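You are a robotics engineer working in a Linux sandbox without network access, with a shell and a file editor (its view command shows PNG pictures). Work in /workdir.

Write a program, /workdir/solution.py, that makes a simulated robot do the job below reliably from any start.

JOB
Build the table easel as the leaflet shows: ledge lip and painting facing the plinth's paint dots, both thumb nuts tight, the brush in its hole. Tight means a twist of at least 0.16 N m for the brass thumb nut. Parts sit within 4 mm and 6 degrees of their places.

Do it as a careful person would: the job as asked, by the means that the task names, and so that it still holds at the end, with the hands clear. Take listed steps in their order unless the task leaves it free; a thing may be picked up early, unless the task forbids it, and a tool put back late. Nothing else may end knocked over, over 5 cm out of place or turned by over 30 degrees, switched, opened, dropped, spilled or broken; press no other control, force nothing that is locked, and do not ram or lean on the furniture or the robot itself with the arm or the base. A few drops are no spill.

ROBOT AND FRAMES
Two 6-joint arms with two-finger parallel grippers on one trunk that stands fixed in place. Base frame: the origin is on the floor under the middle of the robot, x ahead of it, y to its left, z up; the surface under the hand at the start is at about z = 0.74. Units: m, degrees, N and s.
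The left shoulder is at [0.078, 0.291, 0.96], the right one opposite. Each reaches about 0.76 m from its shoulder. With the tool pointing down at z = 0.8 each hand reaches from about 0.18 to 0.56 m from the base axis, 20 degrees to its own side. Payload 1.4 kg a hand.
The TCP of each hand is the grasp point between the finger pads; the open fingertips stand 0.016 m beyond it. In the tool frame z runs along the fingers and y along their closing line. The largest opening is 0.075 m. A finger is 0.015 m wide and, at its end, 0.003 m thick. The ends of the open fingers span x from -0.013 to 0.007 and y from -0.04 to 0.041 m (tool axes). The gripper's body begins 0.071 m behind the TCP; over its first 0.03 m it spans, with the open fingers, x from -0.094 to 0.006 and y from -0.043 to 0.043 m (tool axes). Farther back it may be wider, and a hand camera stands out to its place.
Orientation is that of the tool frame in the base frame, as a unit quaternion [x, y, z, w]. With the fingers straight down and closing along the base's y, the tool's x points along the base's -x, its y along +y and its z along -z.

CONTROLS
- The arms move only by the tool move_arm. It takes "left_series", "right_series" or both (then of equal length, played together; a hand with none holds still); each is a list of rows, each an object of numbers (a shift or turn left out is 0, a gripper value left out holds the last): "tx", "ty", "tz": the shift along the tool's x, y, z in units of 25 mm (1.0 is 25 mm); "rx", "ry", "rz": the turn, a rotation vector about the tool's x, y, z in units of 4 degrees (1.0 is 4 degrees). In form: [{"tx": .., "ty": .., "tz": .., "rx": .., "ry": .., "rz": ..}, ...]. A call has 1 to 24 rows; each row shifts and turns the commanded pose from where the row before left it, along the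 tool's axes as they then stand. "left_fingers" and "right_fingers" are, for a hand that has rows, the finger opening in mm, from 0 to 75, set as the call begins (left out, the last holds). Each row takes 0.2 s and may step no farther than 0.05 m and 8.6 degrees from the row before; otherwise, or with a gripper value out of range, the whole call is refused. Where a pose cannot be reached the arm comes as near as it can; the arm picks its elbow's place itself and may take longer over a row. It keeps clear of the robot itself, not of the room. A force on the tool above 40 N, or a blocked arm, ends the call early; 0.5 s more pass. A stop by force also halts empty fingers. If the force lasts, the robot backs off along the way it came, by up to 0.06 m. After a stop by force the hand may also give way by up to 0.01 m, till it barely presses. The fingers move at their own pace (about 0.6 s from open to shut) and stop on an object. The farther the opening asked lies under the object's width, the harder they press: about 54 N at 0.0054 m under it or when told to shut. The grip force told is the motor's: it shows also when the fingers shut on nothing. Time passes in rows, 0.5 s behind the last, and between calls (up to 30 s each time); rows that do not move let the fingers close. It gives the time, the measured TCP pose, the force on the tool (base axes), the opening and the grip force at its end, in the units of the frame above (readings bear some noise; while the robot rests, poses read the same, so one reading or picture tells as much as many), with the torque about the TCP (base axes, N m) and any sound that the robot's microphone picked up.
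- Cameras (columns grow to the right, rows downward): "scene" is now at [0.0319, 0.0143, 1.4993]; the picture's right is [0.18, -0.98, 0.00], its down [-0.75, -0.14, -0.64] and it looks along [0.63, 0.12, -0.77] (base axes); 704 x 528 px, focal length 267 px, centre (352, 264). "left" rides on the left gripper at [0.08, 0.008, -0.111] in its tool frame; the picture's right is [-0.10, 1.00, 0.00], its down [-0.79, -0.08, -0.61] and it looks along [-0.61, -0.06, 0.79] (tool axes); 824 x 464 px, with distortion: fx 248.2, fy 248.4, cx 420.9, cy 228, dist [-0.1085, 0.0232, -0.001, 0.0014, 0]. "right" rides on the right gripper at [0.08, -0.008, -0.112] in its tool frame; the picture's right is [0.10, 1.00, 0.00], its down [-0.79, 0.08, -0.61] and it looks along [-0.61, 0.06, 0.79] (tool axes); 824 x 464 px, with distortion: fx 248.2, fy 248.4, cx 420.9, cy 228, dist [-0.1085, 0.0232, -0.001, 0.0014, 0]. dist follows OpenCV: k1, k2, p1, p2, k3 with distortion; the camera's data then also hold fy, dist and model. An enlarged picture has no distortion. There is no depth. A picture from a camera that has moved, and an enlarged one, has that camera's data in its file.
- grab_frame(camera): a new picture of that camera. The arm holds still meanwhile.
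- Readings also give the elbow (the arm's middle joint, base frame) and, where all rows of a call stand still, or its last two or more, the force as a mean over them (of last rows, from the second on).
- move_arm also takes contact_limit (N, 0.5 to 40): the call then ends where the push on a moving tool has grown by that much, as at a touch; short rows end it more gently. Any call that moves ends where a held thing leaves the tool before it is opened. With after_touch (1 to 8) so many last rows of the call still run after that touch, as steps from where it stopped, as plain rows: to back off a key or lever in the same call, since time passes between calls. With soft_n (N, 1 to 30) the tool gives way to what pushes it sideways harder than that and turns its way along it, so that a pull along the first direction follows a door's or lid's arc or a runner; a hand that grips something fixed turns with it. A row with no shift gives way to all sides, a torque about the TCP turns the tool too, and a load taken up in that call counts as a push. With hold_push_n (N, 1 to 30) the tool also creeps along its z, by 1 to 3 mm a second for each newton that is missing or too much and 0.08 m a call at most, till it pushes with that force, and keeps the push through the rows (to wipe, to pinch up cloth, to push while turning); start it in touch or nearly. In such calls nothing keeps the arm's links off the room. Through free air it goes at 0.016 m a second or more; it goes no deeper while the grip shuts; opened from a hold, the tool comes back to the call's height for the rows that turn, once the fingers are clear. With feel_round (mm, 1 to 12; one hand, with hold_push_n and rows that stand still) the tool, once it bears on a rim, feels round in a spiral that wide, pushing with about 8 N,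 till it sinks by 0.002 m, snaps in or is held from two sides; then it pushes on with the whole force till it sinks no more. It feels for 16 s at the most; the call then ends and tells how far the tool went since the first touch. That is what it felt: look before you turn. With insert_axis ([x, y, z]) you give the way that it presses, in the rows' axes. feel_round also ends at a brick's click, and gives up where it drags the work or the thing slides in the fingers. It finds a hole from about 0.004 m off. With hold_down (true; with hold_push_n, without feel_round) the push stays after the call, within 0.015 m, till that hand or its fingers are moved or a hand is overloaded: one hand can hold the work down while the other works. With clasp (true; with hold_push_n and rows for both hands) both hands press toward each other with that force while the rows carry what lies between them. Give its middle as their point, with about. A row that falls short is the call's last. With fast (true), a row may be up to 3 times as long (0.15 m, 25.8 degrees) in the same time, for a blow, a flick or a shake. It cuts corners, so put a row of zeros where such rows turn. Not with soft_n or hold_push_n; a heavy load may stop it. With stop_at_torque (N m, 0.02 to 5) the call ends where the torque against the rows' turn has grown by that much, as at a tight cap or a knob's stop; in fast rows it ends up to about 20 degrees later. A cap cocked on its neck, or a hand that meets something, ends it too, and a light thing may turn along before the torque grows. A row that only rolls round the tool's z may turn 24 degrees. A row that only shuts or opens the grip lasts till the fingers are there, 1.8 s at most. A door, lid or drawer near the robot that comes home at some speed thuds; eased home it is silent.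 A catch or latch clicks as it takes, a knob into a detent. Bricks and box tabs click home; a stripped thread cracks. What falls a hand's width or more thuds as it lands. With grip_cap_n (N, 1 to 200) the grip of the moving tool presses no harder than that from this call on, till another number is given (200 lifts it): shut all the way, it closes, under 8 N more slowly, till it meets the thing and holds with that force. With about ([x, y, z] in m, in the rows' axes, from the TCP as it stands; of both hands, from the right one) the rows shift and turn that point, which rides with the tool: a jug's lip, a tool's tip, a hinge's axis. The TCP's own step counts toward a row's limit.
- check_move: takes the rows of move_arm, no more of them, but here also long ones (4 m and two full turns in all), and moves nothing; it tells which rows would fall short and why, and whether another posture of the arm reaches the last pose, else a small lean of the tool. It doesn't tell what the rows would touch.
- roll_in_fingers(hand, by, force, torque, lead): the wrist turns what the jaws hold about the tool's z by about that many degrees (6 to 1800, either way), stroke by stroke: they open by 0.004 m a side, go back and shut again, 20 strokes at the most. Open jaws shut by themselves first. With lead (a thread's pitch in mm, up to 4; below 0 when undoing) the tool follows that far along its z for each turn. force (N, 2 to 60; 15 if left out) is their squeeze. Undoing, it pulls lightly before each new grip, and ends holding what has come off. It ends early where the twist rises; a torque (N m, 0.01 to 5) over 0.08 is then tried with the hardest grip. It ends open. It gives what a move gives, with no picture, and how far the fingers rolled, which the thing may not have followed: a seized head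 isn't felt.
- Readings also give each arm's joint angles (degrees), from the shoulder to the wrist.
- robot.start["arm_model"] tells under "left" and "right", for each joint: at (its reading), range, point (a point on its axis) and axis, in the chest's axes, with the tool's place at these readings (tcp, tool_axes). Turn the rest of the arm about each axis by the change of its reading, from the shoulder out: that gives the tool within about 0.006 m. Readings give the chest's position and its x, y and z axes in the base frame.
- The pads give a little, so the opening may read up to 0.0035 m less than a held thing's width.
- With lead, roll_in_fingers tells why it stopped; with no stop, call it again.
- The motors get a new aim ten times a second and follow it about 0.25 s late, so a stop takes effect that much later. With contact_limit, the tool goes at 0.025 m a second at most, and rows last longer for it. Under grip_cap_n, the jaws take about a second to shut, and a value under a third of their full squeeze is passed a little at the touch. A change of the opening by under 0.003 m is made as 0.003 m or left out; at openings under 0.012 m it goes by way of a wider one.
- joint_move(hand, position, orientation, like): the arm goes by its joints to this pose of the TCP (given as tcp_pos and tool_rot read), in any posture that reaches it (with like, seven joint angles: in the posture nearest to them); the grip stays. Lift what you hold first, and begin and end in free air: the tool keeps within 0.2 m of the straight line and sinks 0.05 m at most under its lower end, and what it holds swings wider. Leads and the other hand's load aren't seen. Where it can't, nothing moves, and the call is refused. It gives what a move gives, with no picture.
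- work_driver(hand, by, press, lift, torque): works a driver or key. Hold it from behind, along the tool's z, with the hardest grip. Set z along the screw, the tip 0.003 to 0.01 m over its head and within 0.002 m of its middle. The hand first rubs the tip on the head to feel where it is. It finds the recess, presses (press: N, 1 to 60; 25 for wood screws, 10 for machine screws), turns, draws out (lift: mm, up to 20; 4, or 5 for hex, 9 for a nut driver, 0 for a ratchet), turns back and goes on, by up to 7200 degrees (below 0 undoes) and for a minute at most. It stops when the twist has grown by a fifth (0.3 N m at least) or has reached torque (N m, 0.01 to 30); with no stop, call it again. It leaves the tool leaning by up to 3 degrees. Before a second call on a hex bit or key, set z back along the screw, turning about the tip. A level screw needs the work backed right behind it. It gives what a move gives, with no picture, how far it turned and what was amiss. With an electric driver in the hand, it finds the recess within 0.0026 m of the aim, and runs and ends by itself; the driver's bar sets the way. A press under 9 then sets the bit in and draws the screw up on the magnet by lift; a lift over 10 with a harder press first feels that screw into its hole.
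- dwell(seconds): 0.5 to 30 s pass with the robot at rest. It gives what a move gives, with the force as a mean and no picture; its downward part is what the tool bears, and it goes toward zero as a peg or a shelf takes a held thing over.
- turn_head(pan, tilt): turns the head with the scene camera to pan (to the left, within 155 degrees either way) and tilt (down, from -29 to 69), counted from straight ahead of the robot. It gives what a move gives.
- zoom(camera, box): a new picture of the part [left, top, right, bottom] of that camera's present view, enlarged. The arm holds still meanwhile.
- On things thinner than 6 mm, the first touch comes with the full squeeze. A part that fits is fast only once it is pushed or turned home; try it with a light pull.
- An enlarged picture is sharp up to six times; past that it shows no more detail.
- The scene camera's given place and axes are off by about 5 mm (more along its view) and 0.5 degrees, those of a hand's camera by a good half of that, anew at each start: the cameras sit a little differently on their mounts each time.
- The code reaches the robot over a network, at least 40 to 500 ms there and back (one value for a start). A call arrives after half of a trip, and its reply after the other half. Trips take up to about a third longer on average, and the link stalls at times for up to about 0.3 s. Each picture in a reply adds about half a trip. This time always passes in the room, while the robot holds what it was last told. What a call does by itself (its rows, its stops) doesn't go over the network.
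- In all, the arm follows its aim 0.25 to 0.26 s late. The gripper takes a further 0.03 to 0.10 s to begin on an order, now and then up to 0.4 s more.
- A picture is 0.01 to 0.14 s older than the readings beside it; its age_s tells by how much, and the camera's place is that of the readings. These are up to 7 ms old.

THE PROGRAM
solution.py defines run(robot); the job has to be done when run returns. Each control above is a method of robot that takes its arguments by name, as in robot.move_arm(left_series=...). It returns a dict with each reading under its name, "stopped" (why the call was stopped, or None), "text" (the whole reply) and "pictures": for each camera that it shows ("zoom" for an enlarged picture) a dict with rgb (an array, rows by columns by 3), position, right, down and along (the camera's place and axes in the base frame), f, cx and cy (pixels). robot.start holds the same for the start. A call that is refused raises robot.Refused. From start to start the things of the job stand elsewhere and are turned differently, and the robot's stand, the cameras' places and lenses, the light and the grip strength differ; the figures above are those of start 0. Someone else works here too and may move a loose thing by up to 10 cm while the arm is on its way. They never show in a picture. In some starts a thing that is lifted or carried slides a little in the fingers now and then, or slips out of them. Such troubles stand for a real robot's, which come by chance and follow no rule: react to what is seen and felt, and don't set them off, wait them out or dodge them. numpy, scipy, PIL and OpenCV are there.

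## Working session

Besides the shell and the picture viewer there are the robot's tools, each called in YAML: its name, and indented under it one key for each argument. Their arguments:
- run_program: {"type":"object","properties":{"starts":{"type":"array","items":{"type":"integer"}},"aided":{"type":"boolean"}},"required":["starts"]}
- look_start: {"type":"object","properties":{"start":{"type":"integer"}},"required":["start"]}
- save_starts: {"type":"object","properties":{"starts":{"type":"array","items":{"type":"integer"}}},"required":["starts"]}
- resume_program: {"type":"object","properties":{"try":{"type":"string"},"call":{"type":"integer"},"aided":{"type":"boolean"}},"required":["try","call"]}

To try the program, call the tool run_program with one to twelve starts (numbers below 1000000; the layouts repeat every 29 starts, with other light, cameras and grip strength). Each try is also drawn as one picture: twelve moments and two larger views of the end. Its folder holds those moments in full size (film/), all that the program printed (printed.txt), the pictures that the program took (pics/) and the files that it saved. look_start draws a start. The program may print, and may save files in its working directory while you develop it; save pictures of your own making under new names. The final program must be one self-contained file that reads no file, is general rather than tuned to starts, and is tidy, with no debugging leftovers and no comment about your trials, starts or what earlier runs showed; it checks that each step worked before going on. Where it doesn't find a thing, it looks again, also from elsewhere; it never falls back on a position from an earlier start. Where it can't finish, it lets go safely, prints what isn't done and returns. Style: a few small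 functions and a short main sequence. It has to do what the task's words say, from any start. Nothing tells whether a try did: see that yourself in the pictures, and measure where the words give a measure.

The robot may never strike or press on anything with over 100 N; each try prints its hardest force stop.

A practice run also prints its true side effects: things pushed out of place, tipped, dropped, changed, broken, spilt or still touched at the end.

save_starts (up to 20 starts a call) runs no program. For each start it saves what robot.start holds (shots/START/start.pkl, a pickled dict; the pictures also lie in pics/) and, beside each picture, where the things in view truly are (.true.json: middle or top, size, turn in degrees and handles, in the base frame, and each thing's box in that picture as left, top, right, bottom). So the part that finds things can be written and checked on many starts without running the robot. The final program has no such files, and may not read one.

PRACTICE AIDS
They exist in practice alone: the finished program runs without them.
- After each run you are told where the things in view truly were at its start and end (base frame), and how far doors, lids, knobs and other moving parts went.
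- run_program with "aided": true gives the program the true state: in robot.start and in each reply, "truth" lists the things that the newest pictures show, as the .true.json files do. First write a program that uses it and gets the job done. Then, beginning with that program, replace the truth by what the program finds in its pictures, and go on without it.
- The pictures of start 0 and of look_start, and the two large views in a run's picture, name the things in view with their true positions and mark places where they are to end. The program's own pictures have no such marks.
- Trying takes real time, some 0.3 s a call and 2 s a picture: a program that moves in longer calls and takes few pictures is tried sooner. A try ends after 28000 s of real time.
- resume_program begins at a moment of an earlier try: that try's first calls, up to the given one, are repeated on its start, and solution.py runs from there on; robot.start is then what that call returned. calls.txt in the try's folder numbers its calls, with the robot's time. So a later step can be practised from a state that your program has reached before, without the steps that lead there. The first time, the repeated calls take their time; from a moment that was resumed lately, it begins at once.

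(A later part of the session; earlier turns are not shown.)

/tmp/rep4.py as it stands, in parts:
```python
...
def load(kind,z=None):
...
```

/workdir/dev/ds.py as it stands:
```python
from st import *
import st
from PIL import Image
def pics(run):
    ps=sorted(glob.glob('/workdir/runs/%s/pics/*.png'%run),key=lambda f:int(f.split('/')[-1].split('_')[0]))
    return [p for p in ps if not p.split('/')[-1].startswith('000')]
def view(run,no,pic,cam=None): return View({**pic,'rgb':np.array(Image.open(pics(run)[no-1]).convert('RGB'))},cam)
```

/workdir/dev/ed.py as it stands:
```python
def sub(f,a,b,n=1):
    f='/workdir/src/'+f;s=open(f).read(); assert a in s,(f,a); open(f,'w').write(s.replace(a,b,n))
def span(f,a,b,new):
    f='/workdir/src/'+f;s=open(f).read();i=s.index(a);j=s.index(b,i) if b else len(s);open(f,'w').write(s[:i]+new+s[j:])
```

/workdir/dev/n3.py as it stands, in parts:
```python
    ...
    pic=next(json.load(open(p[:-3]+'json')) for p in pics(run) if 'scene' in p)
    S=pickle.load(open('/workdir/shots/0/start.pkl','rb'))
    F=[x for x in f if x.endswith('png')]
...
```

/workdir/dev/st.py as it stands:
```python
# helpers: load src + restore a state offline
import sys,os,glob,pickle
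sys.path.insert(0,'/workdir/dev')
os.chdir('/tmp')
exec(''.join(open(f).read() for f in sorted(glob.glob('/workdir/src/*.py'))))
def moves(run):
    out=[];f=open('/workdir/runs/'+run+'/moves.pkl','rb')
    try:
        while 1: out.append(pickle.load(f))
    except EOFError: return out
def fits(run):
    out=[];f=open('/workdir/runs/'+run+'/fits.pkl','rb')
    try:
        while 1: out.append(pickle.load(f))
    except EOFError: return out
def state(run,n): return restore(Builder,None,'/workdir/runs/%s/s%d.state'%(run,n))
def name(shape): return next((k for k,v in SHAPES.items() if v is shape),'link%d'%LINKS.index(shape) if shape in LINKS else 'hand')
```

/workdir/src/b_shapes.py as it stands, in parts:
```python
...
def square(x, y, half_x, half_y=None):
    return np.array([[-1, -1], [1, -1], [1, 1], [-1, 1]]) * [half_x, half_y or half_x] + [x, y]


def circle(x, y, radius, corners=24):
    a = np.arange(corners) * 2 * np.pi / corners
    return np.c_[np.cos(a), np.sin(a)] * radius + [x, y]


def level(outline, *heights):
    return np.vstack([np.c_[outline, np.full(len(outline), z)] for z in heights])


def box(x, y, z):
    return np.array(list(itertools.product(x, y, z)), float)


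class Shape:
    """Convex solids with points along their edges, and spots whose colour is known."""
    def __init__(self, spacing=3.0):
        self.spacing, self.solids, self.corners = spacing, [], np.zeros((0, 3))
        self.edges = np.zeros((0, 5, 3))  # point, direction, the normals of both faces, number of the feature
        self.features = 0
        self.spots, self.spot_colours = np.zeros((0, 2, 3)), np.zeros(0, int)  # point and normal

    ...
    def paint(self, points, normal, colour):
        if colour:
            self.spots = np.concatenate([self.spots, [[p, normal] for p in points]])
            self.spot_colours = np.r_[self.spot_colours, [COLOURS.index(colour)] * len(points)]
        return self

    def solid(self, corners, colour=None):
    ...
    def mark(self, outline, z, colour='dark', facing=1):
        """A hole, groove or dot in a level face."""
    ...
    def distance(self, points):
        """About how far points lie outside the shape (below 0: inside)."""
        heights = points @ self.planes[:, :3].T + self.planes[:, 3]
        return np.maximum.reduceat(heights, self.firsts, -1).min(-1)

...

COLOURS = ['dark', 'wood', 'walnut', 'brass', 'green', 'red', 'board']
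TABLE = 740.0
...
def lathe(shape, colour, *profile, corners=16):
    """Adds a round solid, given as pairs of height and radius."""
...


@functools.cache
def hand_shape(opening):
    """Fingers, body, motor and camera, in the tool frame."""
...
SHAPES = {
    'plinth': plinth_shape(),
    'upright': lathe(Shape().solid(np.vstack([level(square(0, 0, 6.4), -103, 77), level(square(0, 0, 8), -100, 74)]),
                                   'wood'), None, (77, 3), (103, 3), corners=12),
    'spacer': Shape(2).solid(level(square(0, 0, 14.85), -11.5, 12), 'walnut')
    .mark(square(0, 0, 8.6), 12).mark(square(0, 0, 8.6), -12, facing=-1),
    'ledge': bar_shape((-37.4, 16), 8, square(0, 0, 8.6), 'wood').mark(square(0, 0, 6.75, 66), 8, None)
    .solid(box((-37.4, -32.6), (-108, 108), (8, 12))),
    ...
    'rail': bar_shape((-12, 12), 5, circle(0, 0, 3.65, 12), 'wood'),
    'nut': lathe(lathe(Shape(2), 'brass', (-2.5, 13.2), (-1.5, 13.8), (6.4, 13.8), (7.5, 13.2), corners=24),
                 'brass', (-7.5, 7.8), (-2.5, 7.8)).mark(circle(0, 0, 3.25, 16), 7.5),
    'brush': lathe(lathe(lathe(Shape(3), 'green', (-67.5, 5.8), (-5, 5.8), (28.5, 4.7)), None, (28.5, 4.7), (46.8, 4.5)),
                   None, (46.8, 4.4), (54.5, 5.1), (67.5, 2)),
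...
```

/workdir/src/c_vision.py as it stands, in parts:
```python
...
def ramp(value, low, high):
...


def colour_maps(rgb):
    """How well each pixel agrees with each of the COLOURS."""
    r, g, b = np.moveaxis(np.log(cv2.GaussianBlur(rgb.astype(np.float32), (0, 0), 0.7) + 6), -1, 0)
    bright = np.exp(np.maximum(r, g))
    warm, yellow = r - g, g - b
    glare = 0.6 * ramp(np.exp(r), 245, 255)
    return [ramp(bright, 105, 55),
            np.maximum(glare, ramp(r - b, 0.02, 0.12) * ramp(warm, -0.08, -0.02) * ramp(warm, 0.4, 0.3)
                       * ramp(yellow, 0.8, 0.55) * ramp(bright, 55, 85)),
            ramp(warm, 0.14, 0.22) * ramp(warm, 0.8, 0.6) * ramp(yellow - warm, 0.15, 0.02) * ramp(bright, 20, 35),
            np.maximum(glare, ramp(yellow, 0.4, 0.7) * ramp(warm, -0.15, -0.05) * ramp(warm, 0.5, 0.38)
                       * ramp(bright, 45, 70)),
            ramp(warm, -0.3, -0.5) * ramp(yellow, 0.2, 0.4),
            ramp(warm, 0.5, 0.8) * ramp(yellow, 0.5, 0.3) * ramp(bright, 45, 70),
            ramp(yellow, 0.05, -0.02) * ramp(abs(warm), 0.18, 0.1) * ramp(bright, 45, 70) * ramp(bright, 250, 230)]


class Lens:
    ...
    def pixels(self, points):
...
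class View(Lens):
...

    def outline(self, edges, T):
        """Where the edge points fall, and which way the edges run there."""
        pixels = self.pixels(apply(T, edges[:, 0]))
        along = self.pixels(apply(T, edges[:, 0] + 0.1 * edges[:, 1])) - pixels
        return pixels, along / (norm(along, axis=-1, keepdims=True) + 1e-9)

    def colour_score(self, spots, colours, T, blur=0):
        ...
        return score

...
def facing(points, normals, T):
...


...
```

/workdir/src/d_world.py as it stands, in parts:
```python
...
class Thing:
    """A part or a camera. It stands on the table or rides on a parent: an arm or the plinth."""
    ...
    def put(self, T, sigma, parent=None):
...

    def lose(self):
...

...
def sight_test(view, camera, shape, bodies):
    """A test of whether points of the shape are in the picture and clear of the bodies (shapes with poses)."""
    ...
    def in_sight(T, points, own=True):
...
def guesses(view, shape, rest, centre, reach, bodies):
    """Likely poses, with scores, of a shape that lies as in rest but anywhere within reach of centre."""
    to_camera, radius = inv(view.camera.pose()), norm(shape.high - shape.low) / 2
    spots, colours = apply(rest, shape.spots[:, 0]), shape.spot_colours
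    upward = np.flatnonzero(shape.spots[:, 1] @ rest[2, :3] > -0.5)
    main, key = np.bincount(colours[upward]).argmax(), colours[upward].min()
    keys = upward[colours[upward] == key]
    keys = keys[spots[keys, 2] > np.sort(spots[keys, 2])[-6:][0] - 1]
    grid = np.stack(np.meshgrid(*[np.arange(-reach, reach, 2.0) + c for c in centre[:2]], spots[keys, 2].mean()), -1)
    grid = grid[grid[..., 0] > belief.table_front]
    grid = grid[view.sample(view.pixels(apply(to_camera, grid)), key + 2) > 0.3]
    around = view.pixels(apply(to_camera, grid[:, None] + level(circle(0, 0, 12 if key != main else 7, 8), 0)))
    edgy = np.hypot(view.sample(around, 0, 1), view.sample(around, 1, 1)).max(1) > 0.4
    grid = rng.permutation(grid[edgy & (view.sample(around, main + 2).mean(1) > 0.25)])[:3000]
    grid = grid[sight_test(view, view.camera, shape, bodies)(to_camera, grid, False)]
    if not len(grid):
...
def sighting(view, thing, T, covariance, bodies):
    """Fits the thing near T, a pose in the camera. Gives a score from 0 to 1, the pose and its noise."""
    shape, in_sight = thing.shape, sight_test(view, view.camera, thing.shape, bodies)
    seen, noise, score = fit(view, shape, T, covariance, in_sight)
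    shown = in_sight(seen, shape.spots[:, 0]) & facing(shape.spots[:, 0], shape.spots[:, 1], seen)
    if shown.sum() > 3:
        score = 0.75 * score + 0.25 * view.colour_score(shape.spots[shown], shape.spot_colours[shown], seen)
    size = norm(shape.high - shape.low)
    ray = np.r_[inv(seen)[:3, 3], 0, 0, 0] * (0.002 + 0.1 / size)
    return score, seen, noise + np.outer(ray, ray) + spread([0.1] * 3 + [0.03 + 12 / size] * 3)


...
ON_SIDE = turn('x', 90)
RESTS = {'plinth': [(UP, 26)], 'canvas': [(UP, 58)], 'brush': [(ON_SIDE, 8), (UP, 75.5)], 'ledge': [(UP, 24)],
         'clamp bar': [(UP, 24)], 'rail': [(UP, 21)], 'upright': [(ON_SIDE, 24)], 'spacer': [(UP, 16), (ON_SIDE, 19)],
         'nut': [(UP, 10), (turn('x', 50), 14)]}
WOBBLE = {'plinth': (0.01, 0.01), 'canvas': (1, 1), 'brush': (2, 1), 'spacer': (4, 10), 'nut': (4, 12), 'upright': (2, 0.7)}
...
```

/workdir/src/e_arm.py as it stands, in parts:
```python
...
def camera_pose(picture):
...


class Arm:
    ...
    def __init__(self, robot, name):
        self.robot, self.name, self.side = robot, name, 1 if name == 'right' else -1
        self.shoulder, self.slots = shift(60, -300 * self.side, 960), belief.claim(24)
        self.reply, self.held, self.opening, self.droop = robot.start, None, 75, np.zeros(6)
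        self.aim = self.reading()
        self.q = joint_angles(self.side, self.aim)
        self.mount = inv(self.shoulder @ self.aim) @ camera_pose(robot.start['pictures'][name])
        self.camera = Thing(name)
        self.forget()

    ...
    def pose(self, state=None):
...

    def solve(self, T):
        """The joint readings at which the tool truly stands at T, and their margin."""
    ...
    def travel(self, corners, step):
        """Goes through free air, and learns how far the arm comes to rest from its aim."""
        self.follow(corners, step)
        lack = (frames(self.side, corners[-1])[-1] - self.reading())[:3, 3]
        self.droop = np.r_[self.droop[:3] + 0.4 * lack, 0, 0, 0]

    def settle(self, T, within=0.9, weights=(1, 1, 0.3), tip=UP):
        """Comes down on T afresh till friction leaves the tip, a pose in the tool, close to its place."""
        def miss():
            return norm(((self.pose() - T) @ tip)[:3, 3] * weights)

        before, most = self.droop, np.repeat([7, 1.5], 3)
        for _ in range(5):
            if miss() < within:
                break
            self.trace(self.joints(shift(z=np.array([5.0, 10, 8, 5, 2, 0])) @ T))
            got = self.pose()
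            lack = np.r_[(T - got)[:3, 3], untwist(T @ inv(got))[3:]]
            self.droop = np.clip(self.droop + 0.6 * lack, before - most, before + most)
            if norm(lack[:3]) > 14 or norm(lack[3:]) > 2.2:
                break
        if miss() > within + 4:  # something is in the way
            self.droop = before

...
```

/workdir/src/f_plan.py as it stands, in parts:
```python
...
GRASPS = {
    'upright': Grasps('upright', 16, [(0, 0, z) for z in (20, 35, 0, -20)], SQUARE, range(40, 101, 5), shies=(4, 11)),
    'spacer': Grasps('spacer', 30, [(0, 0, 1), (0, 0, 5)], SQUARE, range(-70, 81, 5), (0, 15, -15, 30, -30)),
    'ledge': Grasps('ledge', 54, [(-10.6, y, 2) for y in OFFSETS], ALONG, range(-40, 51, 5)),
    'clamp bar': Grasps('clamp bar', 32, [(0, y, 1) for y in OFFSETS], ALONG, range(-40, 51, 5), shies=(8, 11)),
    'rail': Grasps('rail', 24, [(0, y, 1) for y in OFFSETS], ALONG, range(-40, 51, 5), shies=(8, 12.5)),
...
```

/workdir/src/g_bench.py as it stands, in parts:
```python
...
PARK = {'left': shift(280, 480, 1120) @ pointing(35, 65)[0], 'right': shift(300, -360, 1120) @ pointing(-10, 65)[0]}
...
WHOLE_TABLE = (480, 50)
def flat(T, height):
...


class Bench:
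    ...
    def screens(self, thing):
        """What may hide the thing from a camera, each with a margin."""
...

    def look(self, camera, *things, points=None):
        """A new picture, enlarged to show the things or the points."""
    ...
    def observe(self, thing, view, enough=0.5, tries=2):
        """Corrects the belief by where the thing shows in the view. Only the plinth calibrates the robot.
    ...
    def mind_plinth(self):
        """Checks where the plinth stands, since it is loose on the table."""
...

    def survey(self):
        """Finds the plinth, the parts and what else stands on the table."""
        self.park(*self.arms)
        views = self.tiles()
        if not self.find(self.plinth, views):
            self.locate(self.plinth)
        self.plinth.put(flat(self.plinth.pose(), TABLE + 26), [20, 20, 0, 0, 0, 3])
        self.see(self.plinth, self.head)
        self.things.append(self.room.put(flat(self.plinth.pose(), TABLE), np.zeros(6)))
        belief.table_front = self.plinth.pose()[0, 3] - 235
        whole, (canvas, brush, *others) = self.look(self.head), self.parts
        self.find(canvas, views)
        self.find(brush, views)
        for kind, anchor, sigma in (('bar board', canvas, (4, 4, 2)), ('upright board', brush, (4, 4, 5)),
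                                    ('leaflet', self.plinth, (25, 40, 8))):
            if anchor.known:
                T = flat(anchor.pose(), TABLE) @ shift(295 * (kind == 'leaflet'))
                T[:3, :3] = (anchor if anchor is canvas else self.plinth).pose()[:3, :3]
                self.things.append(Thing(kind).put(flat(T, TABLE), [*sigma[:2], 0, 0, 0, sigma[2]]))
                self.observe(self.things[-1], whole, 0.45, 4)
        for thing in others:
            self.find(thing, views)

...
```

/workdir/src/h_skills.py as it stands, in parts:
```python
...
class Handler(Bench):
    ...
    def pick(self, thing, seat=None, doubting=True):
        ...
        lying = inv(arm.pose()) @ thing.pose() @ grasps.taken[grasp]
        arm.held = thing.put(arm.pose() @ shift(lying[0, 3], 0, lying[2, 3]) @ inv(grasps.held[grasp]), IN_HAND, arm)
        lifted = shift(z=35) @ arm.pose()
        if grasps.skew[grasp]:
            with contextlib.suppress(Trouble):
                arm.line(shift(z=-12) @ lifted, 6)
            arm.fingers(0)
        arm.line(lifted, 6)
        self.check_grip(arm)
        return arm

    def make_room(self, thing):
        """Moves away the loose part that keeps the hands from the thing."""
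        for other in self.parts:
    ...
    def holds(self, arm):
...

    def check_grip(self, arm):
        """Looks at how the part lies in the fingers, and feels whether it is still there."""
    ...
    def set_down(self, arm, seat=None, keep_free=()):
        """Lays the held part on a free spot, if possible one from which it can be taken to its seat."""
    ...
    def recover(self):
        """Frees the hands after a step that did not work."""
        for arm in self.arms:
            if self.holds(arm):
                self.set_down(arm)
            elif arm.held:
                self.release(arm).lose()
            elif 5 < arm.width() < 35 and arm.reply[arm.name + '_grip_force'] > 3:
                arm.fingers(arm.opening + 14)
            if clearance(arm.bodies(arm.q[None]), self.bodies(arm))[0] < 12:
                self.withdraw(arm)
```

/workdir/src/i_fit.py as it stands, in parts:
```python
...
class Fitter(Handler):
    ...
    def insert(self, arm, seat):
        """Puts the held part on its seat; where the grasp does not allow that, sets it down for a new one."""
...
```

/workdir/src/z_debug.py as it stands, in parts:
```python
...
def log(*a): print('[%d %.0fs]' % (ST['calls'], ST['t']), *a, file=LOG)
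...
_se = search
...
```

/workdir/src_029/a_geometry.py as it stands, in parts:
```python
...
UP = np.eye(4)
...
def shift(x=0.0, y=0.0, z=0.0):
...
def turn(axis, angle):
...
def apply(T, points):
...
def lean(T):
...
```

View /tmp/m.png

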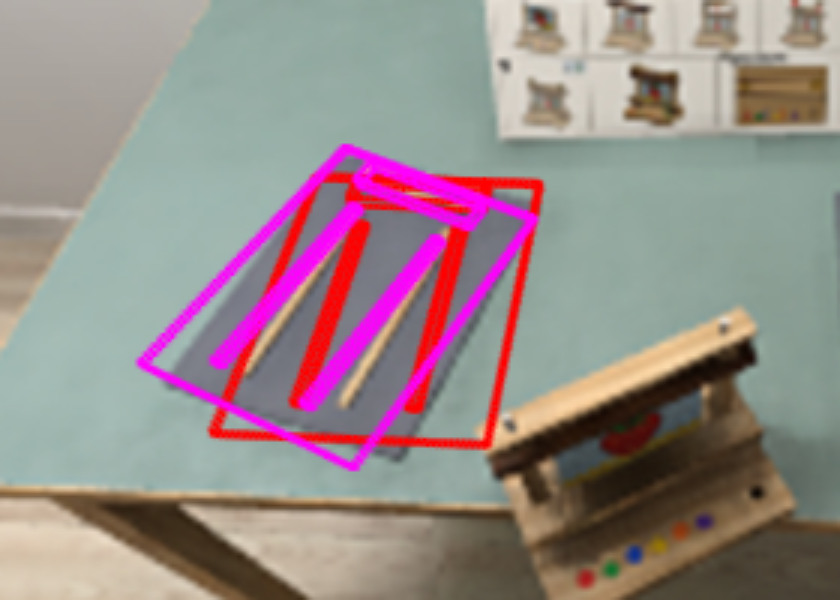

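```bash
cd /workdir; cat > /tmp/e.py <<'EOF'
import sys; sys.path.insert(0,'/workdir/dev')
from ed import *
# plain faces, two brass colours
sub('b_shapes.py', "        self.features = 0\n", "        self.features, self.plain = 0, []  # plain: patches of points where no hole is to be seen\n")
sub('b_shapes.py', "'walnut', 'brass', 'green'", "'walnut', 'brass', 'polished', 'green'")
sub('b_shapes.py', """    'spacer': Shape(2).solid(level(square(0, 0, 14.85), -11.5, 12), 'walnut')
    .mark(square(0, 0, 8.6), 12).mark(square(0, 0, 8.6), -12, facing=-1),
""", "    'spacer': spacer_shape(),\n")
sub('b_shapes.py', """    'nut': lathe(lathe(Shape(2), 'brass', (-2.5, 13.2), (-1.5, 13.8), (6.4, 13.8), (7.5, 13.2), corners=24),
                 'brass', (-7.5, 7.8), (-2.5, 7.8)).mark(circle(0, 0, 3.25, 16), 7.5),
""", "    'nut': nut_shape(),\n")
sub('b_shapes.py', """@functools.cache
def hand_shape""", """def spacer_shape():
    shape = Shape(2).solid(level(square(0, 0, 14.85), -11.5, 12), 'walnut')
    shape.plain = apply(turn('z', [0, 90, 180, 270]), box([15], np.linspace(-10, 10, 6), np.linspace(-7.5, 7.5, 5)))
    return shape.mark(square(0, 0, 8.6), 12).mark(square(0, 0, 8.6), -12, facing=-1)


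def nut_shape():
    shape = lathe(Shape(2), 'brass', (-2.5, 13.2), (-1.5, 13.8), (6.4, 13.8), (7.5, 13.2), corners=24)
    lathe(shape, 'brass', (-7.5, 7.8), (-2.5, 7.8)).paint(level(circle(0, 0, 13.8, 24), 2.5), None, 'brass')
    shape.spot_colours[abs(shape.spots[:, 1, 2]) > 0.9] = COLOURS.index('polished')
    return shape.mark(circle(0, 0, 3.25, 16), 7.5).mark(circle(0, 0, 3.25, 16), -7.5, facing=-1)


@functools.cache
def hand_shape""")
sub('b_shapes.py', ".paint(level(circle(0, 0, 13.8, 24), 2.5), None, 'brass')", "")
sub('c_vision.py', """    return [ramp(bright, 105, 55),""", """    brass = ramp(yellow, 0.4, 0.7) * ramp(warm, -0.15, -0.05) * ramp(warm, 0.5, 0.38) * ramp(bright, 30, 55)
    return [ramp(bright, 105, 55),""")
sub('c_vision.py', """            np.maximum(glare, ramp(yellow, 0.4, 0.7) * ramp(warm, -0.15, -0.05) * ramp(warm, 0.5, 0.38)
                       * ramp(bright, 45, 70)),
""", "            brass, np.maximum(glare, brass),\n")
sub('c_vision.py', """    def outline(self""", """    def unevenness(self, points):
        x, y = np.clip(self.pixels(points) + 0.5, 0, self.size - 1).astype(int).T
        return np.log(self.lab[y, x, 0] + 25).std()

    def outline(self""")
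sub('d_world.py', """    size = norm(shape.high - shape.low)
    ray""", """    for patch in shape.plain:
        shown, eye = patch[in_sight(seen, patch)], inv(seen)[:3, 3]
        if len(shown) > 15 and eye @ patch.mean(0) > 0.5 * norm(eye) * norm(patch.mean(0)):
            score -= 0.3 * ramp(view.unevenness(apply(seen, shown)), 0.25, 0.45)
    size = norm(shape.high - shape.low)
    ray""")
# droop bound
sub('e_arm.py', "self.opening, self.droop = robot.start, None, 75, np.zeros(6)\n", "self.opening = robot.start, None, 75\n        self.droop = self.free_droop = np.zeros(6)\n")
sub('e_arm.py', "        self.droop = np.r_[self.droop[:3] + 0.4 * lack, 0, 0, 0]", "        self.droop = self.free_droop = np.r_[self.droop[:3] + 0.4 * lack, 0, 0, 0]")
sub('e_arm.py', "np.clip(self.droop + 0.6 * lack, before - most, before + most)", "np.clip(self.droop + 0.6 * lack, self.free_droop - most, self.free_droop + most)")
sub('h_skills.py', """            if self.holds(arm):
                self.set_down(arm)
""", """            if self.holds(arm):
                self.mind_plinth()
                self.set_down(arm)
""")
sub('h_skills.py', """        self.check_grip(arm)
        return arm
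""", """        self.check_grip(arm)
        if thing.kind == 'canvas' and grasps.skew[grasp]:
            self.mind_board(arm.camera, grasps.skew[grasp] / 2)
        return arm
""")
sub('g_bench.py', """    def survey(self):""", """    def mind_board(self, camera, angle):
        \"\"\"Checks how far the canvas has turned its board, by about that angle, and the parts that lie on it.\"\"\"
        for board in [t for t in self.things if t.kind == 'bar board']:
            before = board.pose()
            board.put(before @ turn('z', angle), [4, 4, 0, 0, 0, abs(angle)])
            for eye in (camera, self.head):
                self.observe(board, self.look(eye), 0.5, 5)
            for thing in self.parts:
                below = apply(inv(before) @ flat(thing.pose(), TABLE + 4), np.zeros((1, 3)))
                if not thing.parent and board.shape.distance(below) < 0:
                    thing.base = board.pose() @ inv(before) @ thing.base

    def survey(self):""")
# rests
sub('d_world.py', "(turn('x', 50), 14)]}", "(turn('x', 50), 14), (ON_SIDE, 16)]}")
sub('d_world.py', """    main, key = np.bincount(colours[upward]).argmax(), colours[upward].min()
    keys = upward[colours[upward] == key]
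""", """    tops = upward[shape.spots[upward, 1] @ rest[2, :3] > min(0.7, (shape.spots[:, 1] @ rest[2, :3]).max() - 0.1)]
    main, key = np.bincount(colours[tops]).argmax(), colours[tops].min()
    keys = tops[colours[tops] == key]
""")
EOF
python3 /tmp/e.py; cd dev; export OMP_NUM_THREADS=1 OPENBLAS_NUM_THREADS=1; python3 - <<'EOF'
from st import *
for k in RESTS:
    sh=SHAPES[k]
    for rest,h in RESTS[k]:
        n=sh.spots[:,1]@rest[2,:3];up=np.flatnonzero(n>-.5);tops=up[n[up]>min(.7,n.max()-.1)];c=sh.spot_colours
        print(k,h,'old',COLOURS[np.bincount(c[up]).argmax()],COLOURS[c[up].min()],'new',COLOURS[np.bincount(c[tops]).argmax()],COLOURS[c[tops].min()],{COLOURS[i]:(c[tops]==i).sum() for i in set(c[tops])},{COLOURS[i]:(c[up]==i).sum() for i in set(c[up])})
EOF
cat se.py sv.py | cut -c1-200
```

```text
plinth 26 old wood dark new wood dark {'dark': np.int64(12), 'wood': np.int64(216), 'green': np.int64(4), 'red': np.int64(4)} {'dark': np.int64(12), 'wood': np.int64(359), 'green': np.int64(4), 'red': np.int64(4)}
canvas 58 old red red new red red {'red': np.int64(6)} {'red': np.int64(6)}
brush 8 old green green new green green {'green': np.int64(12)} {'green': np.int64(35)}
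brush 75.5 old green green new green green {'green': np.int64(1)} {'green': np.int64(50)}
ledge 24 old wood dark new wood dark {'dark': np.int64(8), 'wood': np.int64(109)} {'dark': np.int64(8), 'wood': np.int64(226)}
clamp bar 24 old walnut dark new walnut dark {'dark': np.int64(8), 'walnut': np.int64(82)} {'dark': np.int64(8), 'walnut': np.int64(187)}
rail 21 old wood dark new wood dark {'dark': np.int64(8), 'wood': np.int64(71)} {'dark': np.int64(8), 'wood': np.int64(137)}
upright 24 old wood wood new wood wood {'wood': np.int64(39)} {'wood': np.int64(123)}
spacer 16 old walnut dark new walnut dark {'dark': np.int64(4), 'walnut': np.int64(10)} {'dark': np.int64(4), 'walnut': np.int64(96)}
spacer 19 old walnut dark new walnut walnut {'walnut': np.int64(22)} {'dark': np.int64(8), 'walnut': np.int64(81)}
nut 10 old brass dark new polished dark {'dark': np.int64(4), 'polished': np.int64(24)} {'dark': np.int64(4), 'brass': np.int64(50), 'polished': np.int64(24)}
nut 14 old brass dark new brass brass {'brass': np.int64(8)} {'dark': np.int64(4), 'brass': np.int64(41), 'polished': np.int64(24)}
nut 16 old polished dark new brass brass {'brass': np.int64(13)} {'dark': np.int64(8), 'brass': np.int64(33), 'polished': np.int64(44)}
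# survey errors vs truth: se.py RUNNO
import json,glob,re,sys,numpy as np
np.set_printoptions(precision=0,suppress=True,formatter={'float_kind':lambda v:'%3.0f'%v})
N={'upright':'upright','spacer':'spacer','ledge':'ledge','clamp bar':'clamp','rail':'rail','nut':'nut','brush':'brush','canvas':'canvas','plinth':'plinth'}
for d in sorted(glob.glob('/workdir/runs/%s_start*'%sys.argv[1]),key=lambda d:int(d.split('start')[-1])):
    s=int(d.split('start')[-1]);t=[x for f in glob.glob('/workdir/shots/%d/pics/*.true.json'%(s%29)) for x in json.load(open(f))['things']];out=[]
    for l in open(d+'/log.txt'):
        if 'STEP 1' in l: break
        m=re.search(r'search ([a-z ]+) scene v(\d+) ([\d.]+) \[(.*)\]',l);o=re.search(r'obs plinth .*?\[(.*?)\] -> \[(.*)\]',l)
        if o:
            c=np.array([x['centre'] for x in t if 'plinth' in x['name']]+[[0,0,0]])[0]*1000
            out.append('PL dz %s err %s'%(o[1].split()[2],(np.array(o[2].split(),float)-c)[:2]))
        if not m or m[1] not in sys.argv[2].split(',') or float(m[3])<.6: continue
        p=np.array(m[4].split(),float)[:3];c=np.array([x['centre'] for x in t if N[m[1]] in x['name']])*1000
        if not len(c): continue
        e=p-c[np.linalg.norm(c-p,axis=1).argmin()];out.append(('%s '%m[1][:2] if m[2]=='1' else '>')+str(e))
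    print(s,*out)
import sys,glob,re
import numpy as np
from scipy.spatial.transform import Rotation as R
for d in sorted(glob.glob('/workdir/runs/%s_start*'%sys.argv[1]),key=lambda d:int(d.split('start')[-1])):
    L=[l for l in open(d+'/log.txt')];L=L[:next((i for i,l in enumerate(L) if 'STEP 1' in l),len(L))]
    out=[];prev=None
    for l in L:
        m=re.search(r'search ([a-z ]+) scene v(\d+) ([\d.]+) (.*)',l)
        if not m: continue
        k=m[1][:2];v=None if m[4]=='None' else np.array(m[4].strip('[]').split(),float)
        if m[2]=='1': out.append(' %s %s'%(k,m[3][2:]));prev=v
        else:
            z=R.from_rotvec(v[3:],degrees=True).as_matrix()[:,2]
            out.append('>%s'%m[3][2:]+('(%d,%d,%d t%d)'%(*v[:3],np.degrees(np.arccos(z[2]))) if k in('nu','sp') else '%+d'%round(z[1]) if k=='up' else '')+('*%d'%np.linalg.norm(v[:3]-prev[:3]) if np.l
    print(d.split('start')[-1],''.join(out))
```

```bash
cd /workdir; cat > /tmp/e.py <<'EOF'
import sys; sys.path.insert(0,'/workdir/dev')
from ed import *
sub('d_world.py', "    keys = tops[colours[tops] == key]\n", "    keys = upward[colours[upward] == key]\n")
EOF
python3 /tmp/e.py; cd dev; cat >> ds.py <<'EOF'
import json
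def meta(run,no):
    j=json.load(open(pics(run)[no-1][:-3]+'json'));return j.get('camera',j)
def sview(run,no,b):
    m=meta(run,no);return view(run,no,{k:m[k] for k in('f','cx','cy')},b.head)
def ax(T): return '%s ax %s'%(T[:3,3],T[:3,2]*10)
EOF
cat > n5.py <<'EOF'
from ds import *
run='040_start26'
print(meta(run,1))
b=state(run,13);nut=[t for t in b.parts if t.kind=='nut' and t.seat is None][0];nut.lose()
for a in b.arms: a.q=a.solve(PARK[a.name])[0]
for nos,c,r in (([18],(586,-398),60),([265],(586,-398),60),([271],(540,420),60),([498],(500,430),60),([492,493,494,495],WHOLE_TABLE,620),([266,267,268,269],WHOLE_TABLE,620)):
    vs=[sview(run,n,b) for n in nos];sc=b.screens(nut)
    for k in range(1+(r>100)):
        t0=time.time();s=st._se(nut,vs,c,r,sc,0.3);print(nos,'%.2f'%s,ax(nut.pose()),'%.1fs'%(time.time()-t0));sc.append((nut.shape,nut.pose(),1))
    nut.lose()
EOF
export OMP_NUM_THREADS=1 OPENBLAS_NUM_THREADS=1; python3 n5.py
```

```text
{'position': [0.0288, 0.0035, 1.4936], 'right': [0.046, -0.9989, 0.0], 'down': [-0.8112, -0.0374, -0.5835], 'along': [0.5829, 0.0268, -0.8121], 'f': 690.1, 'cx': 0.0, 'cy': 151.1, 'age_s': 0.029}
[18] 0.88 [584.6 -395.5 754.5] ax [0.8 -10.0 0.0] 0.7s
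[265] 0.91 [584.4 -395.4 754.6] ax [0.8 -10.0 0.0] 0.7s
[271] 0.47 [585.8 395.1 763.3] ax [2.0 7.7 6.1] 0.5s
[498] 0.47 [527.9 426.6 755.2] ax [2.1 7.8 6.0] 0.5s
[492, 493, 494, 495] 0.80 [585.3 -395.5 754.0] ax [1.1 -9.9 0.3] 1.4s
[492, 493, 494, 495] 0.48 [751.8 -28.3 751.7] ax [6.6 0.3 7.5] 1.7s
[266, 267, 268, 269] 0.86 [720.4 -301.5 747.6] ax [-0.8 0.7 9.9] 1.5s
[266, 267, 268, 269] 0.81 [585.7 -395.6 753.9] ax [0.7 -10.0 0.2] 1.5s
```

save_starts:
  starts: [20,21,22,23,24,25,26,27,28]

```text
shots/20: start.pkl, pics/000_scene.true.json, pics/000_right.true.json, pics/000_left.true.json
shots/21: start.pkl, pics/000_scene.true.json, pics/000_right.true.json, pics/000_left.true.json
shots/22: start.pkl, pics/000_scene.true.json, pics/000_right.true.json, pics/000_left.true.json
shots/23: start.pkl, pics/000_scene.true.json, pics/000_right.true.json, pics/000_left.true.json
shots/24: start.pkl, pics/000_scene.true.json, pics/000_right.true.json, pics/000_left.true.json
shots/25: start.pkl, pics/000_scene.true.json, pics/000_right.true.json, pics/000_left.true.json
shots/26: start.pkl, pics/000_scene.true.json, pics/000_right.true.json, pics/000_left.true.json
shots/27: start.pkl, pics/000_scene.true.json, pics/000_right.true.json, pics/000_left.true.json
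shots/28: start.pkl, pics/000_scene.true.json, pics/000_right.true.json, pics/000_left.true.json
```

```bash
cd /workdir/dev; cat > n6.py <<'EOF'
from ds import *
runs=[r for r in sorted(os.listdir('/workdir/runs')) if r[:3] in sys.argv[1].split(',')]
for run in runs:
    s=int(run.split('start')[1]);b=state(run,1)
    tr=[x for f in glob.glob('/workdir/shots/%d/pics/*.true.json'%(s%29)) for x in json.load(open(f))['things']]
    small=[t for t in b.parts if t.kind in('spacer','nut')];old=[t.pose() if t.known else None for t in small]
    for t in small: t.lose()
    vs=[sview(run,n,b) for n in(1,2,3,4)];line=''
    for t in small:
        sc=st._se(t,vs,WHOLE_TABLE,620,b.screens(t),0.5)
        c=np.array([x['centre'] for x in tr if t.kind in x['name']]+[[0,0,0]])*1000
        p=t.pose()[:3,3];e=min([norm(p-x) for x in c]+[norm(p-o[:3,3]) for o in old if o is not None])
        line+=' | %s %.2f'%(t.kind[:2],sc)+(' (%d %d %d) t%d e%d'%(*p,lean(t.pose()),e) if t.known else ' -')
    print(s,s%29,line,flush=True)
EOF
export OMP_NUM_THREADS=1 OPENBLAS_NUM_THREADS=1; python3 n6.py 038,039 > /tmp/a.txt & python3 n6.py 040,037 > /tmp/b.txt; wait; cat /tmp/a.txt /tmp/b.txt | sort -k2,2n
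```

```text
58 0  | sp 0.99 (473 -166 759) t1 e1 | sp 0.87 (292 170 750) t22 e6 | nu 0.84 (594 -170 755) t5 e1 | nu 0.73 (330 48 747) t25 e4
59 1  | sp 0.98 (510 -326 759) t0 e1 | sp 0.90 (357 -38 751) t0 e1 | nu 0.92 (459 -152 747) t1 e1 | nu 0.89 (667 -327 747) t6 e4
88 1  | sp 0.98 (512 -319 759) t0 e1 | sp 0.86 (359 -30 751) t0 e2 | nu 0.89 (461 -145 747) t2 e1 | nu 0.86 (669 -319 747) t3 e0
60 2  | sp 0.97 (439 -262 759) t1 e0 | sp 0.90 (259 -264 759) t1 e1 | nu 0.78 (768 -219 747) t5 e1 | nu 0.78 (525 -198 765) t4 e2
89 2  | sp 0.93 (440 -258 759) t0 e2 | sp 0.91 (260 -261 759) t0 e1 | nu 0.87 (770 -213 747) t6 e1 | nu 0.84 (527 -193 765) t4 e1
61 3  | sp 0.98 (490 -297 759) t1 e1 | sp 0.95 (311 -86 751) t1 e2 | nu 0.83 (596 -116 747) t4 e1 | nu 0.80 (674 -350 747) t6 e1
62 4  | sp 0.98 (446 -186 759) t0 e2 | sp 0.93 (221 114 751) t0 e1 | nu 0.89 (257 -171 755) t1 e1 | nu 0.86 (614 -221 747) t6 e1
63 5  | sp 1.00 (484 -319 759) t0 e0 | sp 0.97 (645 -451 751) t0 e1 | nu 0.91 (625 124 747) t1 e1 | nu 0.84 (676 -285 747) t5 e1
64 6  | sp 0.95 (428 -207 759) t2 e1 | sp 0.90 (622 -349 751) t0 e0 | nu 0.84 (553 -29 747) t1 e2 | nu 0.54 (558 -270 759) t39 e20
65 7  | sp 0.98 (552 -189 759) t0 e0 | sp 0.86 (343 -11 751) t10 e3 | nu 0.84 (509 -65 747) t8 e1 | nu 0.52 (660 -269 761) t90 e22
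94 7  | sp 0.98 (551 -192 759) t0 e0 | sp 0.94 (339 -16 751) t1 e1 | nu 0.81 (508 -68 747) t8 e1 | nu 0.76 (615 327 759) t58 e408
66 8  | sp 0.98 (513 -327 759) t0 e0 | sp 0.92 (756 -327 751) t1 e1 | nu 0.77 (674 -347 747) t6 e1 | nu 0.87 (555 -170 751) t53 e1
67 9  | sp 0.96 (386 -179 759) t1 e1 | sp 0.96 (414 4 751) t0 e1 | nu 0.82 (556 -194 747) t6 e4 | nu 0.90 (649 -81 747) t2 e0
68 10  | sp 0.97 (414 -234 759) t0 e0 | sp 0.92 (245 -7 751) t1 e1 | nu 0.86 (537 -87 747) t3 e1 | nu 0.77 (593 -275 747) t5 e0
69 11  | sp 0.98 (403 -119 759) t0 e1 | sp 0.96 (365 50 751) t0 e1 | nu 0.91 (628 -56 747) t2 e1 | nu 0.87 (555 -124 747) t4 e1
70 12  | sp 0.99 (425 -252 759) t1 e0 | sp 0.85 (558 -316 759) t1 e0 | nu 0.82 (251 -195 755) t2 e1 | nu 0.83 (614 -208 747) t5 e2
100 13  | sp 0.97 (536 -289 759) t0 e0 | sp 0.97 (550 -114 751) t21 e2 | nu 0.85 (641 -222 755) t5 e0 | nu 0.85 (661 -141 755) t4 e0
71 13  | sp 0.98 (537 -293 759) t0 e1 | sp 0.98 (551 -117 751) t20 e2 | nu 0.87 (661 -144 755) t4 e0 | nu 0.88 (641 -225 755) t4 e0
72 14  | sp 0.98 (435 -304 759) t0 e0 | sp 0.91 (277 -43 750) t10 e4 | nu 0.83 (569 -282 755) t7 e1 | nu 0.74 (289 12 747) t21 e7
73 15  | sp 0.99 (336 -156 759) t0 e1 | sp 1.00 (491 -314 759) t0 e1 | nu 0.91 (480 -111 747) t1 e1 | nu 0.86 (661 -292 747) t5 e1
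74 16  | sp 0.99 (475 -231 759) t0 e1 | sp 0.97 (509 -117 751) t21 e2 | nu 0.78 (644 -251 747) t5 e1 | nu 0.74 (313 -136 755) t26 e4
75 17  | sp 0.97 (390 -276 759) t0 e0 | sp 0.91 (494 -122 751) t0 e1 | nu 0.86 (230 -299 755) t3 e0 | nu 0.86 (574 -313 747) t5 e0
76 18  | sp 0.96 (393 -213 759) t0 e0 | sp 0.86 (356 -62 751) t15 e1 | nu 0.82 (578 -215 747) t5 e5 | nu 0.54 (596 0 751) t52 e211
77 19  | sp 0.98 (411 -273 759) t0 e1 | sp 0.49 - | nu 0.90 (577 -288 747) t6 e1 | nu 0.61 (578 -73 751) t51 e214Traceback (most recent call last):
  File "/workdir/dev/n6.py", line 4, in <module>
    s=int(run.split('start')[1]);b=state(run,1)
                                   ~~~~~^^^^^^^
  File "/workdir/dev/st.py", line 16, in state
    def state(run,n): return restore(Builder,None,'/workdir/runs/%s/s%d.state'%(run,n))
                             ~~~~~~~^^^^^^^^^^^^^^^^^^^^^^^^^^^^^^^^^^^^^^^^^^^^^^^^^^^
  File "<string>", line 1953, in restore
FileNotFoundError: [Errno 2] No such file or directory: '/workdir/runs/037_start1/s1.state'
```

```bash
cd /workdir/dev; export OMP_NUM_THREADS=1 OPENBLAS_NUM_THREADS=1; python3 n6.py 040 | sort -k2,2n; for r in 038_start64 038_start65 039_start94 039_start77; do echo $r; sed -n '1,/STEP 1/p' ../runs/$r/log.txt | grep "nut\|spacer" | cut -c1-100; done; python3 - <<'EOF'
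from ds import *
run='039_start94';b=state(run,1);ims=[]
for n in (3,4):
    v=sview(run,n,b);x,y=v.pixels(apply(inv(b.head.pose()),np.array([[615,327,759.]])))[0].astype(int);print(x,y)
    if 40<x<664 and 40<y<488: ims.append(cv2.resize(v.im[y-40:y+40,x-40:x+40,::-1],None,fx=4,fy=4));print(v.im[y-2:y+3,x])
cv2.imwrite('/tmp/m.png',np.hstack(ims))
EOF
```

```text
129 13  | sp 1.00 (547 -293 759) t0 e0 | sp 0.98 (561 -118 751) t21 e2 | nu 0.90 (652 -226 755) t6 e1 | nu 0.90 (679 -147 747) t6 e1
104 17  | sp 0.98 (400 -275 759) t0 e1 | sp 0.93 (504 -121 751) t0 e1 | nu 0.90 (241 -297 755) t2 e1 | nu 0.90 (584 -311 747) t6 e5
105 18  | sp 0.99 (387 -219 759) t0 e2 | sp 0.90 (350 -68 751) t16 e2 | nu 0.93 (573 -221 747) t3 e1 | nu 0.85 (220 -27 747) t16 e3
20 20  | sp 0.98 (389 -181 759) t0 e1 | sp 0.89 (212 78 751) t7 e1 | nu 0.89 (520 -84 755) t4 e5 | nu 0.85 (581 -165 747) t5 e1
21 21  | sp 0.92 (498 -265 759) t1 e1 | sp 0.85 (301 -131 751) t9 e2 | nu 0.91 (622 -289 751) t51 e2 | nu 0.79 (334 -66 747) t2 e1
22 22  | sp 0.98 (370 -196 759) t1 e0 | sp 0.98 (448 -221 759) t1 e0 | nu 0.90 (220 -138 755) t16 e3 | nu 0.84 (556 -223 747) t5 e4
23 23  | sp 1.00 (507 -276 759) t1 e2 | sp 0.98 (474 -162 759) t2 e1 | nu 0.84 (655 -219 747) t5 e1 | nu 0.84 (756 -309 747) t5 e2
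24 24  | sp 0.99 (391 -208 759) t0 e1 | sp 0.95 (253 -56 751) t17 e4 | nu 0.89 (579 -354 747) t5 e1 | nu 0.86 (567 -175 747) t5 e5
25 25  | sp 1.00 (507 -231 759) t0 e1 | sp 0.94 (309 -39 751) t0 e0 | nu 0.85 (645 -178 747) t5 e1 | nu 0.77 (312 38 747) t23 e4
26 26  | sp 0.98 (405 -37 751) t1 e1 | sp 0.98 (536 -296 759) t0 e0 | nu 0.84 (719 -303 747) t6 e0 | nu 0.84 (585 -397 753) t89 e0
27 27  | sp 0.96 (397 -285 759) t1 e2 | sp 0.97 (211 79 751) t9 e3 | nu 0.87 (233 -147 755) t2 e1 | nu 0.88 (506 -287 755) t6 e1
28 28  | sp 0.99 (513 -361 759) t0 e0 | sp 0.94 (294 -237 758) t24 e1 | nu 0.78 (595 -333 755) t7 e0 | nu 0.78 (611 -243 755) t6 e0
038_start64
[17 7s]   search spacer scene v1 0.97 [428.5 -207.7 759.1 2.5 -1.0 -37.4]
[18 7s]   search spacer scene v16 0.86 [427.3 -208.2 759.9 -0.4 -0.6 -129.0]
[18 7s]   search spacer scene v1 0.90 [622.0 -349.2 751.3 1.2 -0.5 -173.5]
[19 7s]   search spacer scene v17 0.90 [621.3 -349.4 751.5 0.2 -0.2 -173.0]
[19 7s]   search nut scene v1 0.84 [553.4 -29.4 747.5 -1.2 -1.7 92.2]
[20 7s]   search nut scene v18 0.89 [549.8 -29.8 751.7 48.8 13.1 28.1]
[20 7s]   search nut scene v1 0.00 None
038_start65
[17 6s]   search spacer scene v1 0.98 [552.7 -189.7 759.2 -0.1 0.9 131.4]
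[18 6s]   search spacer scene v16 1.00 [552.6 -190.2 759.0 0.3 -0.7 -138.9]
[18 6s]   search spacer scene v1 0.87 [343.5 -11.1 751.1 -5.4 -13.0 145.3]
[19 6s]   search spacer scene v17 0.86 [341.2 -13.2 752.2 -0.1 0.5 143.2]
[19 6s]   search nut scene v1 0.84 [509.6 -65.3 747.5 -7.3 6.0 104.9]
[20 6s]   search nut scene v18 0.86 [508.6 -65.8 748.2 -5.9 -12.3 -126.1]
[20 6s]   search nut scene v1 0.00 None
039_start94
[16 6s]   search spacer scene v1 0.98 [551.6 -192.6 759.2 -0.0 1.2 131.4]
[17 6s]   search spacer scene v15 1.00 [551.2 -193.1 759.3 -0.5 -0.1 41.4]
[17 6s]   search spacer scene v1 0.89 [341.6 -14.9 751.2 -5.2 -12.0 146.1]
[18 6s]   search spacer scene v16 0.87 [339.2 -16.9 752.5 -0.4 0.0 -36.5]
[18 6s]   search nut scene v1 0.78 [508.2 -68.2 747.6 -3.7 -8.2 -79.0]
[19 6s]   search nut scene v17 0.85 [506.8 -68.8 748.5 -10.9 2.8 34.0]
[19 6s]   search nut scene v1 0.38 None
039_start77
[18 6s]   search spacer scene v1 0.98 [411.5 -273.8 759.6 0.2 0.2 -179.9]
[19 6s]   search spacer scene v17 0.99 [410.5 -273.5 760.6 0.0 -0.0 90.1]
[19 6s]   search spacer scene v1 0.63 [269.1 -301.1 786.9 62.3 72.0 98.7]
[20 6s]   search spacer scene v18 0.46 [269.1 -301.1 786.9 62.3 72.0 98.7]
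[20 6s]   search spacer scene v1 0.56 [267.7 -206.0 782.9 67.3 71.5 93.5]
[21 6s]   search spacer scene v19 0.45 [267.7 -206.0 782.9 67.3 71.5 93.5]
[21 6s]   search spacer scene v1 0.53 [398.1 -41.9 777.0 -36.8 32.9 170.0]
[22 6s]   search spacer scene v20 0.00 [398.1 -41.9 777.0 -36.8 32.9 170.0]
[22 6s]   search nut scene v1 0.88 [577.5 -288.7 747.6 -4.9 -4.5 42.5]
[23 6s]   search nut scene v21 0.85 [576.3 -288.4 748.4 1.0 0.7 -142.7]
[23 6s]   search nut scene v1 0.63 [591.7 -76.1 751.6 36.8 35.9 89.1]
[24 6s]   search nut scene v22 0.00 [591.7 -76.1 751.6 36.8 35.9 89.1]
[24 6s]   search nut scene v1 0.58 [519.3 -355.9 759.6 49.1 -56.3 -72.1]
[25 6s]   search nut scene v23 0.53 [519.3 -355.9 759.6 49.1 -56.3 -72.1]
[25 6s]   search nut scene v1 0.46 None
311 117
[[219 185 149]
 [116  87  59]
 [ 91  69  46]
 [ 98  77  56]
 [ 95  75  56]]
526 155
[[205 172 136]
 [120  91  61]
 [111  85  61]
 [110  87  65]
 [107  84  65]]
```

View /tmp/m.png

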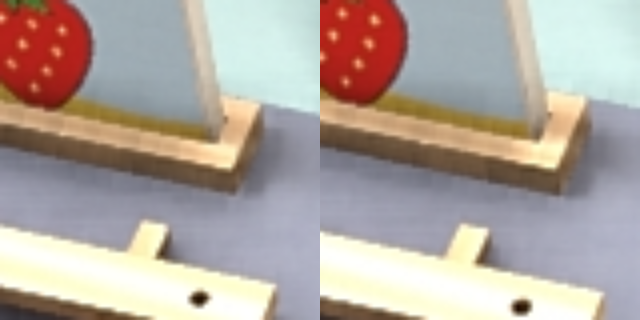

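```bash
cd /workdir/dev; cat > n7.py <<'EOF'
from ds import *
R=[]
for run in sorted(os.listdir('/workdir/runs')):
    if run[:3]!=sys.argv[1]: continue
    done=set()
    for no,kind,cam,o,pic,q,held,C,T in fits(run):
        if kind not in GRASPS or o[0]<0.5 or (no,kind) in done or (kind not in('nut','spacer') and no%3): continue
        done.add((no,kind));v=view(run,no,pic);S=o[1];sh=SHAPES[kind]
        ins=sight_test(v,Thing('x').put(UP,np.zeros(6)),sh,[(hand_shape(30),inv(camera_pose(pickle.load(open('/workdir/shots/0/start.pkl','rb'))['pictures'][cam]))@shift(0,0,0),2.5)]*0)
        shown=ins(S,sh.spots[:,0])&facing(sh.spots[:,0],sh.spots[:,1],S)
        if shown.sum()>3: R.append((kind,'held' if held else 'low' if T[2,3]<775 or kind in('canvas','brush') and T[0,3]>440 else 'up',v.colour_score(sh.spots[shown],sh.spot_colours[shown],S),run,no,cam,o[0]))
pickle.dump(R,open('/tmp/n7_%s.pkl'%sys.argv[1],'wb'))
EOF
export OMP_NUM_THREADS=1 OPENBLAS_NUM_THREADS=1; timeout 550 python3 n7.py 039 & timeout 550 python3 n7.py 040; wait; python3 - <<'EOF'
import pickle,numpy as np
R=pickle.load(open('/tmp/n7_039.pkl','rb'))+pickle.load(open('/tmp/n7_040.pkl','rb'))
for k in sorted({r[:2] for r in R}):
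    S=sorted([r for r in R if r[:2]==k],key=lambda r:r[2]);print(k,len(S),np.percentile([r[2] for r in S],[0,2,10,50]).round(2),[(r[3][2:],r[4],round(float(r[2]),2)) for r in S[:4]] if k[1]=='low' else '')
EOF
```

```text
('brush', 'held') 33 [0.47 0.48 0.56 0.65] 
('brush', 'low') 24 [0.48 0.48 0.53 0.66] [('0_start24', 213, 0.48), ('0_start20', 261, 0.49), ('0_start104', 213, 0.53), ('9_start100', 219, 0.55)]
('brush', 'up') 65 [0.01 0.02 0.05 0.43] 
('canvas', 'held') 4 [0. 0. 0. 0.] 
('canvas', 'low') 4 [0.91 0.92 0.94 0.98] [('9_start88', 123, 0.91), ('0_start129', 114, 0.98), ('0_start26', 195, 0.98), ('0_start28', 120, 0.98)]
('canvas', 'up') 115 [0.   0.49 0.5  0.85] 
('clamp bar', 'held') 45 [0.53 0.54 0.63 0.75] 
('clamp bar', 'low') 20 [0.79 0.83 0.91 0.98] [('9_start75', 162, 0.79), ('0_start21', 150, 0.9), ('9_start69', 144, 0.91), ('9_start70', 141, 0.95)]
('clamp bar', 'up') 127 [0.31 0.33 0.42 0.64] 
('ledge', 'held') 51 [0.49 0.5  0.59 0.68] 
('ledge', 'low') 18 [0.63 0.67 0.75 0.91] [('9_start77', 129, 0.63), ('9_start94', 108, 0.74), ('0_start27', 114, 0.75), ('0_start23', 93, 0.76)]
('ledge', 'up') 138 [0.27 0.36 0.42 0.56] 
('nut', 'held') 295 [0.19 0.23 0.43 0.66] 
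('nut', 'low') 115 [0.   0.27 0.55 0.85] [('0_start26', 499, 0.0), ('0_start26', 500, 0.25), ('0_start105', 222, 0.27), ('0_start26', 272, 0.28)]
('nut', 'up') 485 [0.22 0.34 0.52 0.73] 
('rail', 'held') 42 [0.48 0.5  0.57 0.77] 
('rail', 'low') 17 [0.92 0.93 0.94 0.98] [('0_start105', 183, 0.92), ('9_start76', 168, 0.93), ('9_start88', 159, 0.94), ('9_start77', 186, 0.97)]
('rail', 'up') 206 [0.19 0.29 0.43 0.58] 
('spacer', 'held') 333 [0.05 0.16 0.35 0.68] 
('spacer', 'low') 116 [0.28 0.36 0.66 0.88] [('0_start26', 82, 0.28), ('0_start129', 71, 0.33), ('0_start25', 100, 0.36), ('0_start26', 81, 0.36)]
('spacer', 'up') 376 [0.19 0.3  0.43 0.64] 
('upright', 'held') 101 [0.11 0.23 0.32 0.57] 
('upright', 'low') 32 [0.91 0.91 0.97 1.  ] [('0_start129', 45, 0.91), ('0_start129', 57, 0.92), ('0_start23', 57, 0.97), ('0_start20', 57, 0.97)]
('upright', 'up') 419 [0.03 0.12 0.6  0.87] 
```

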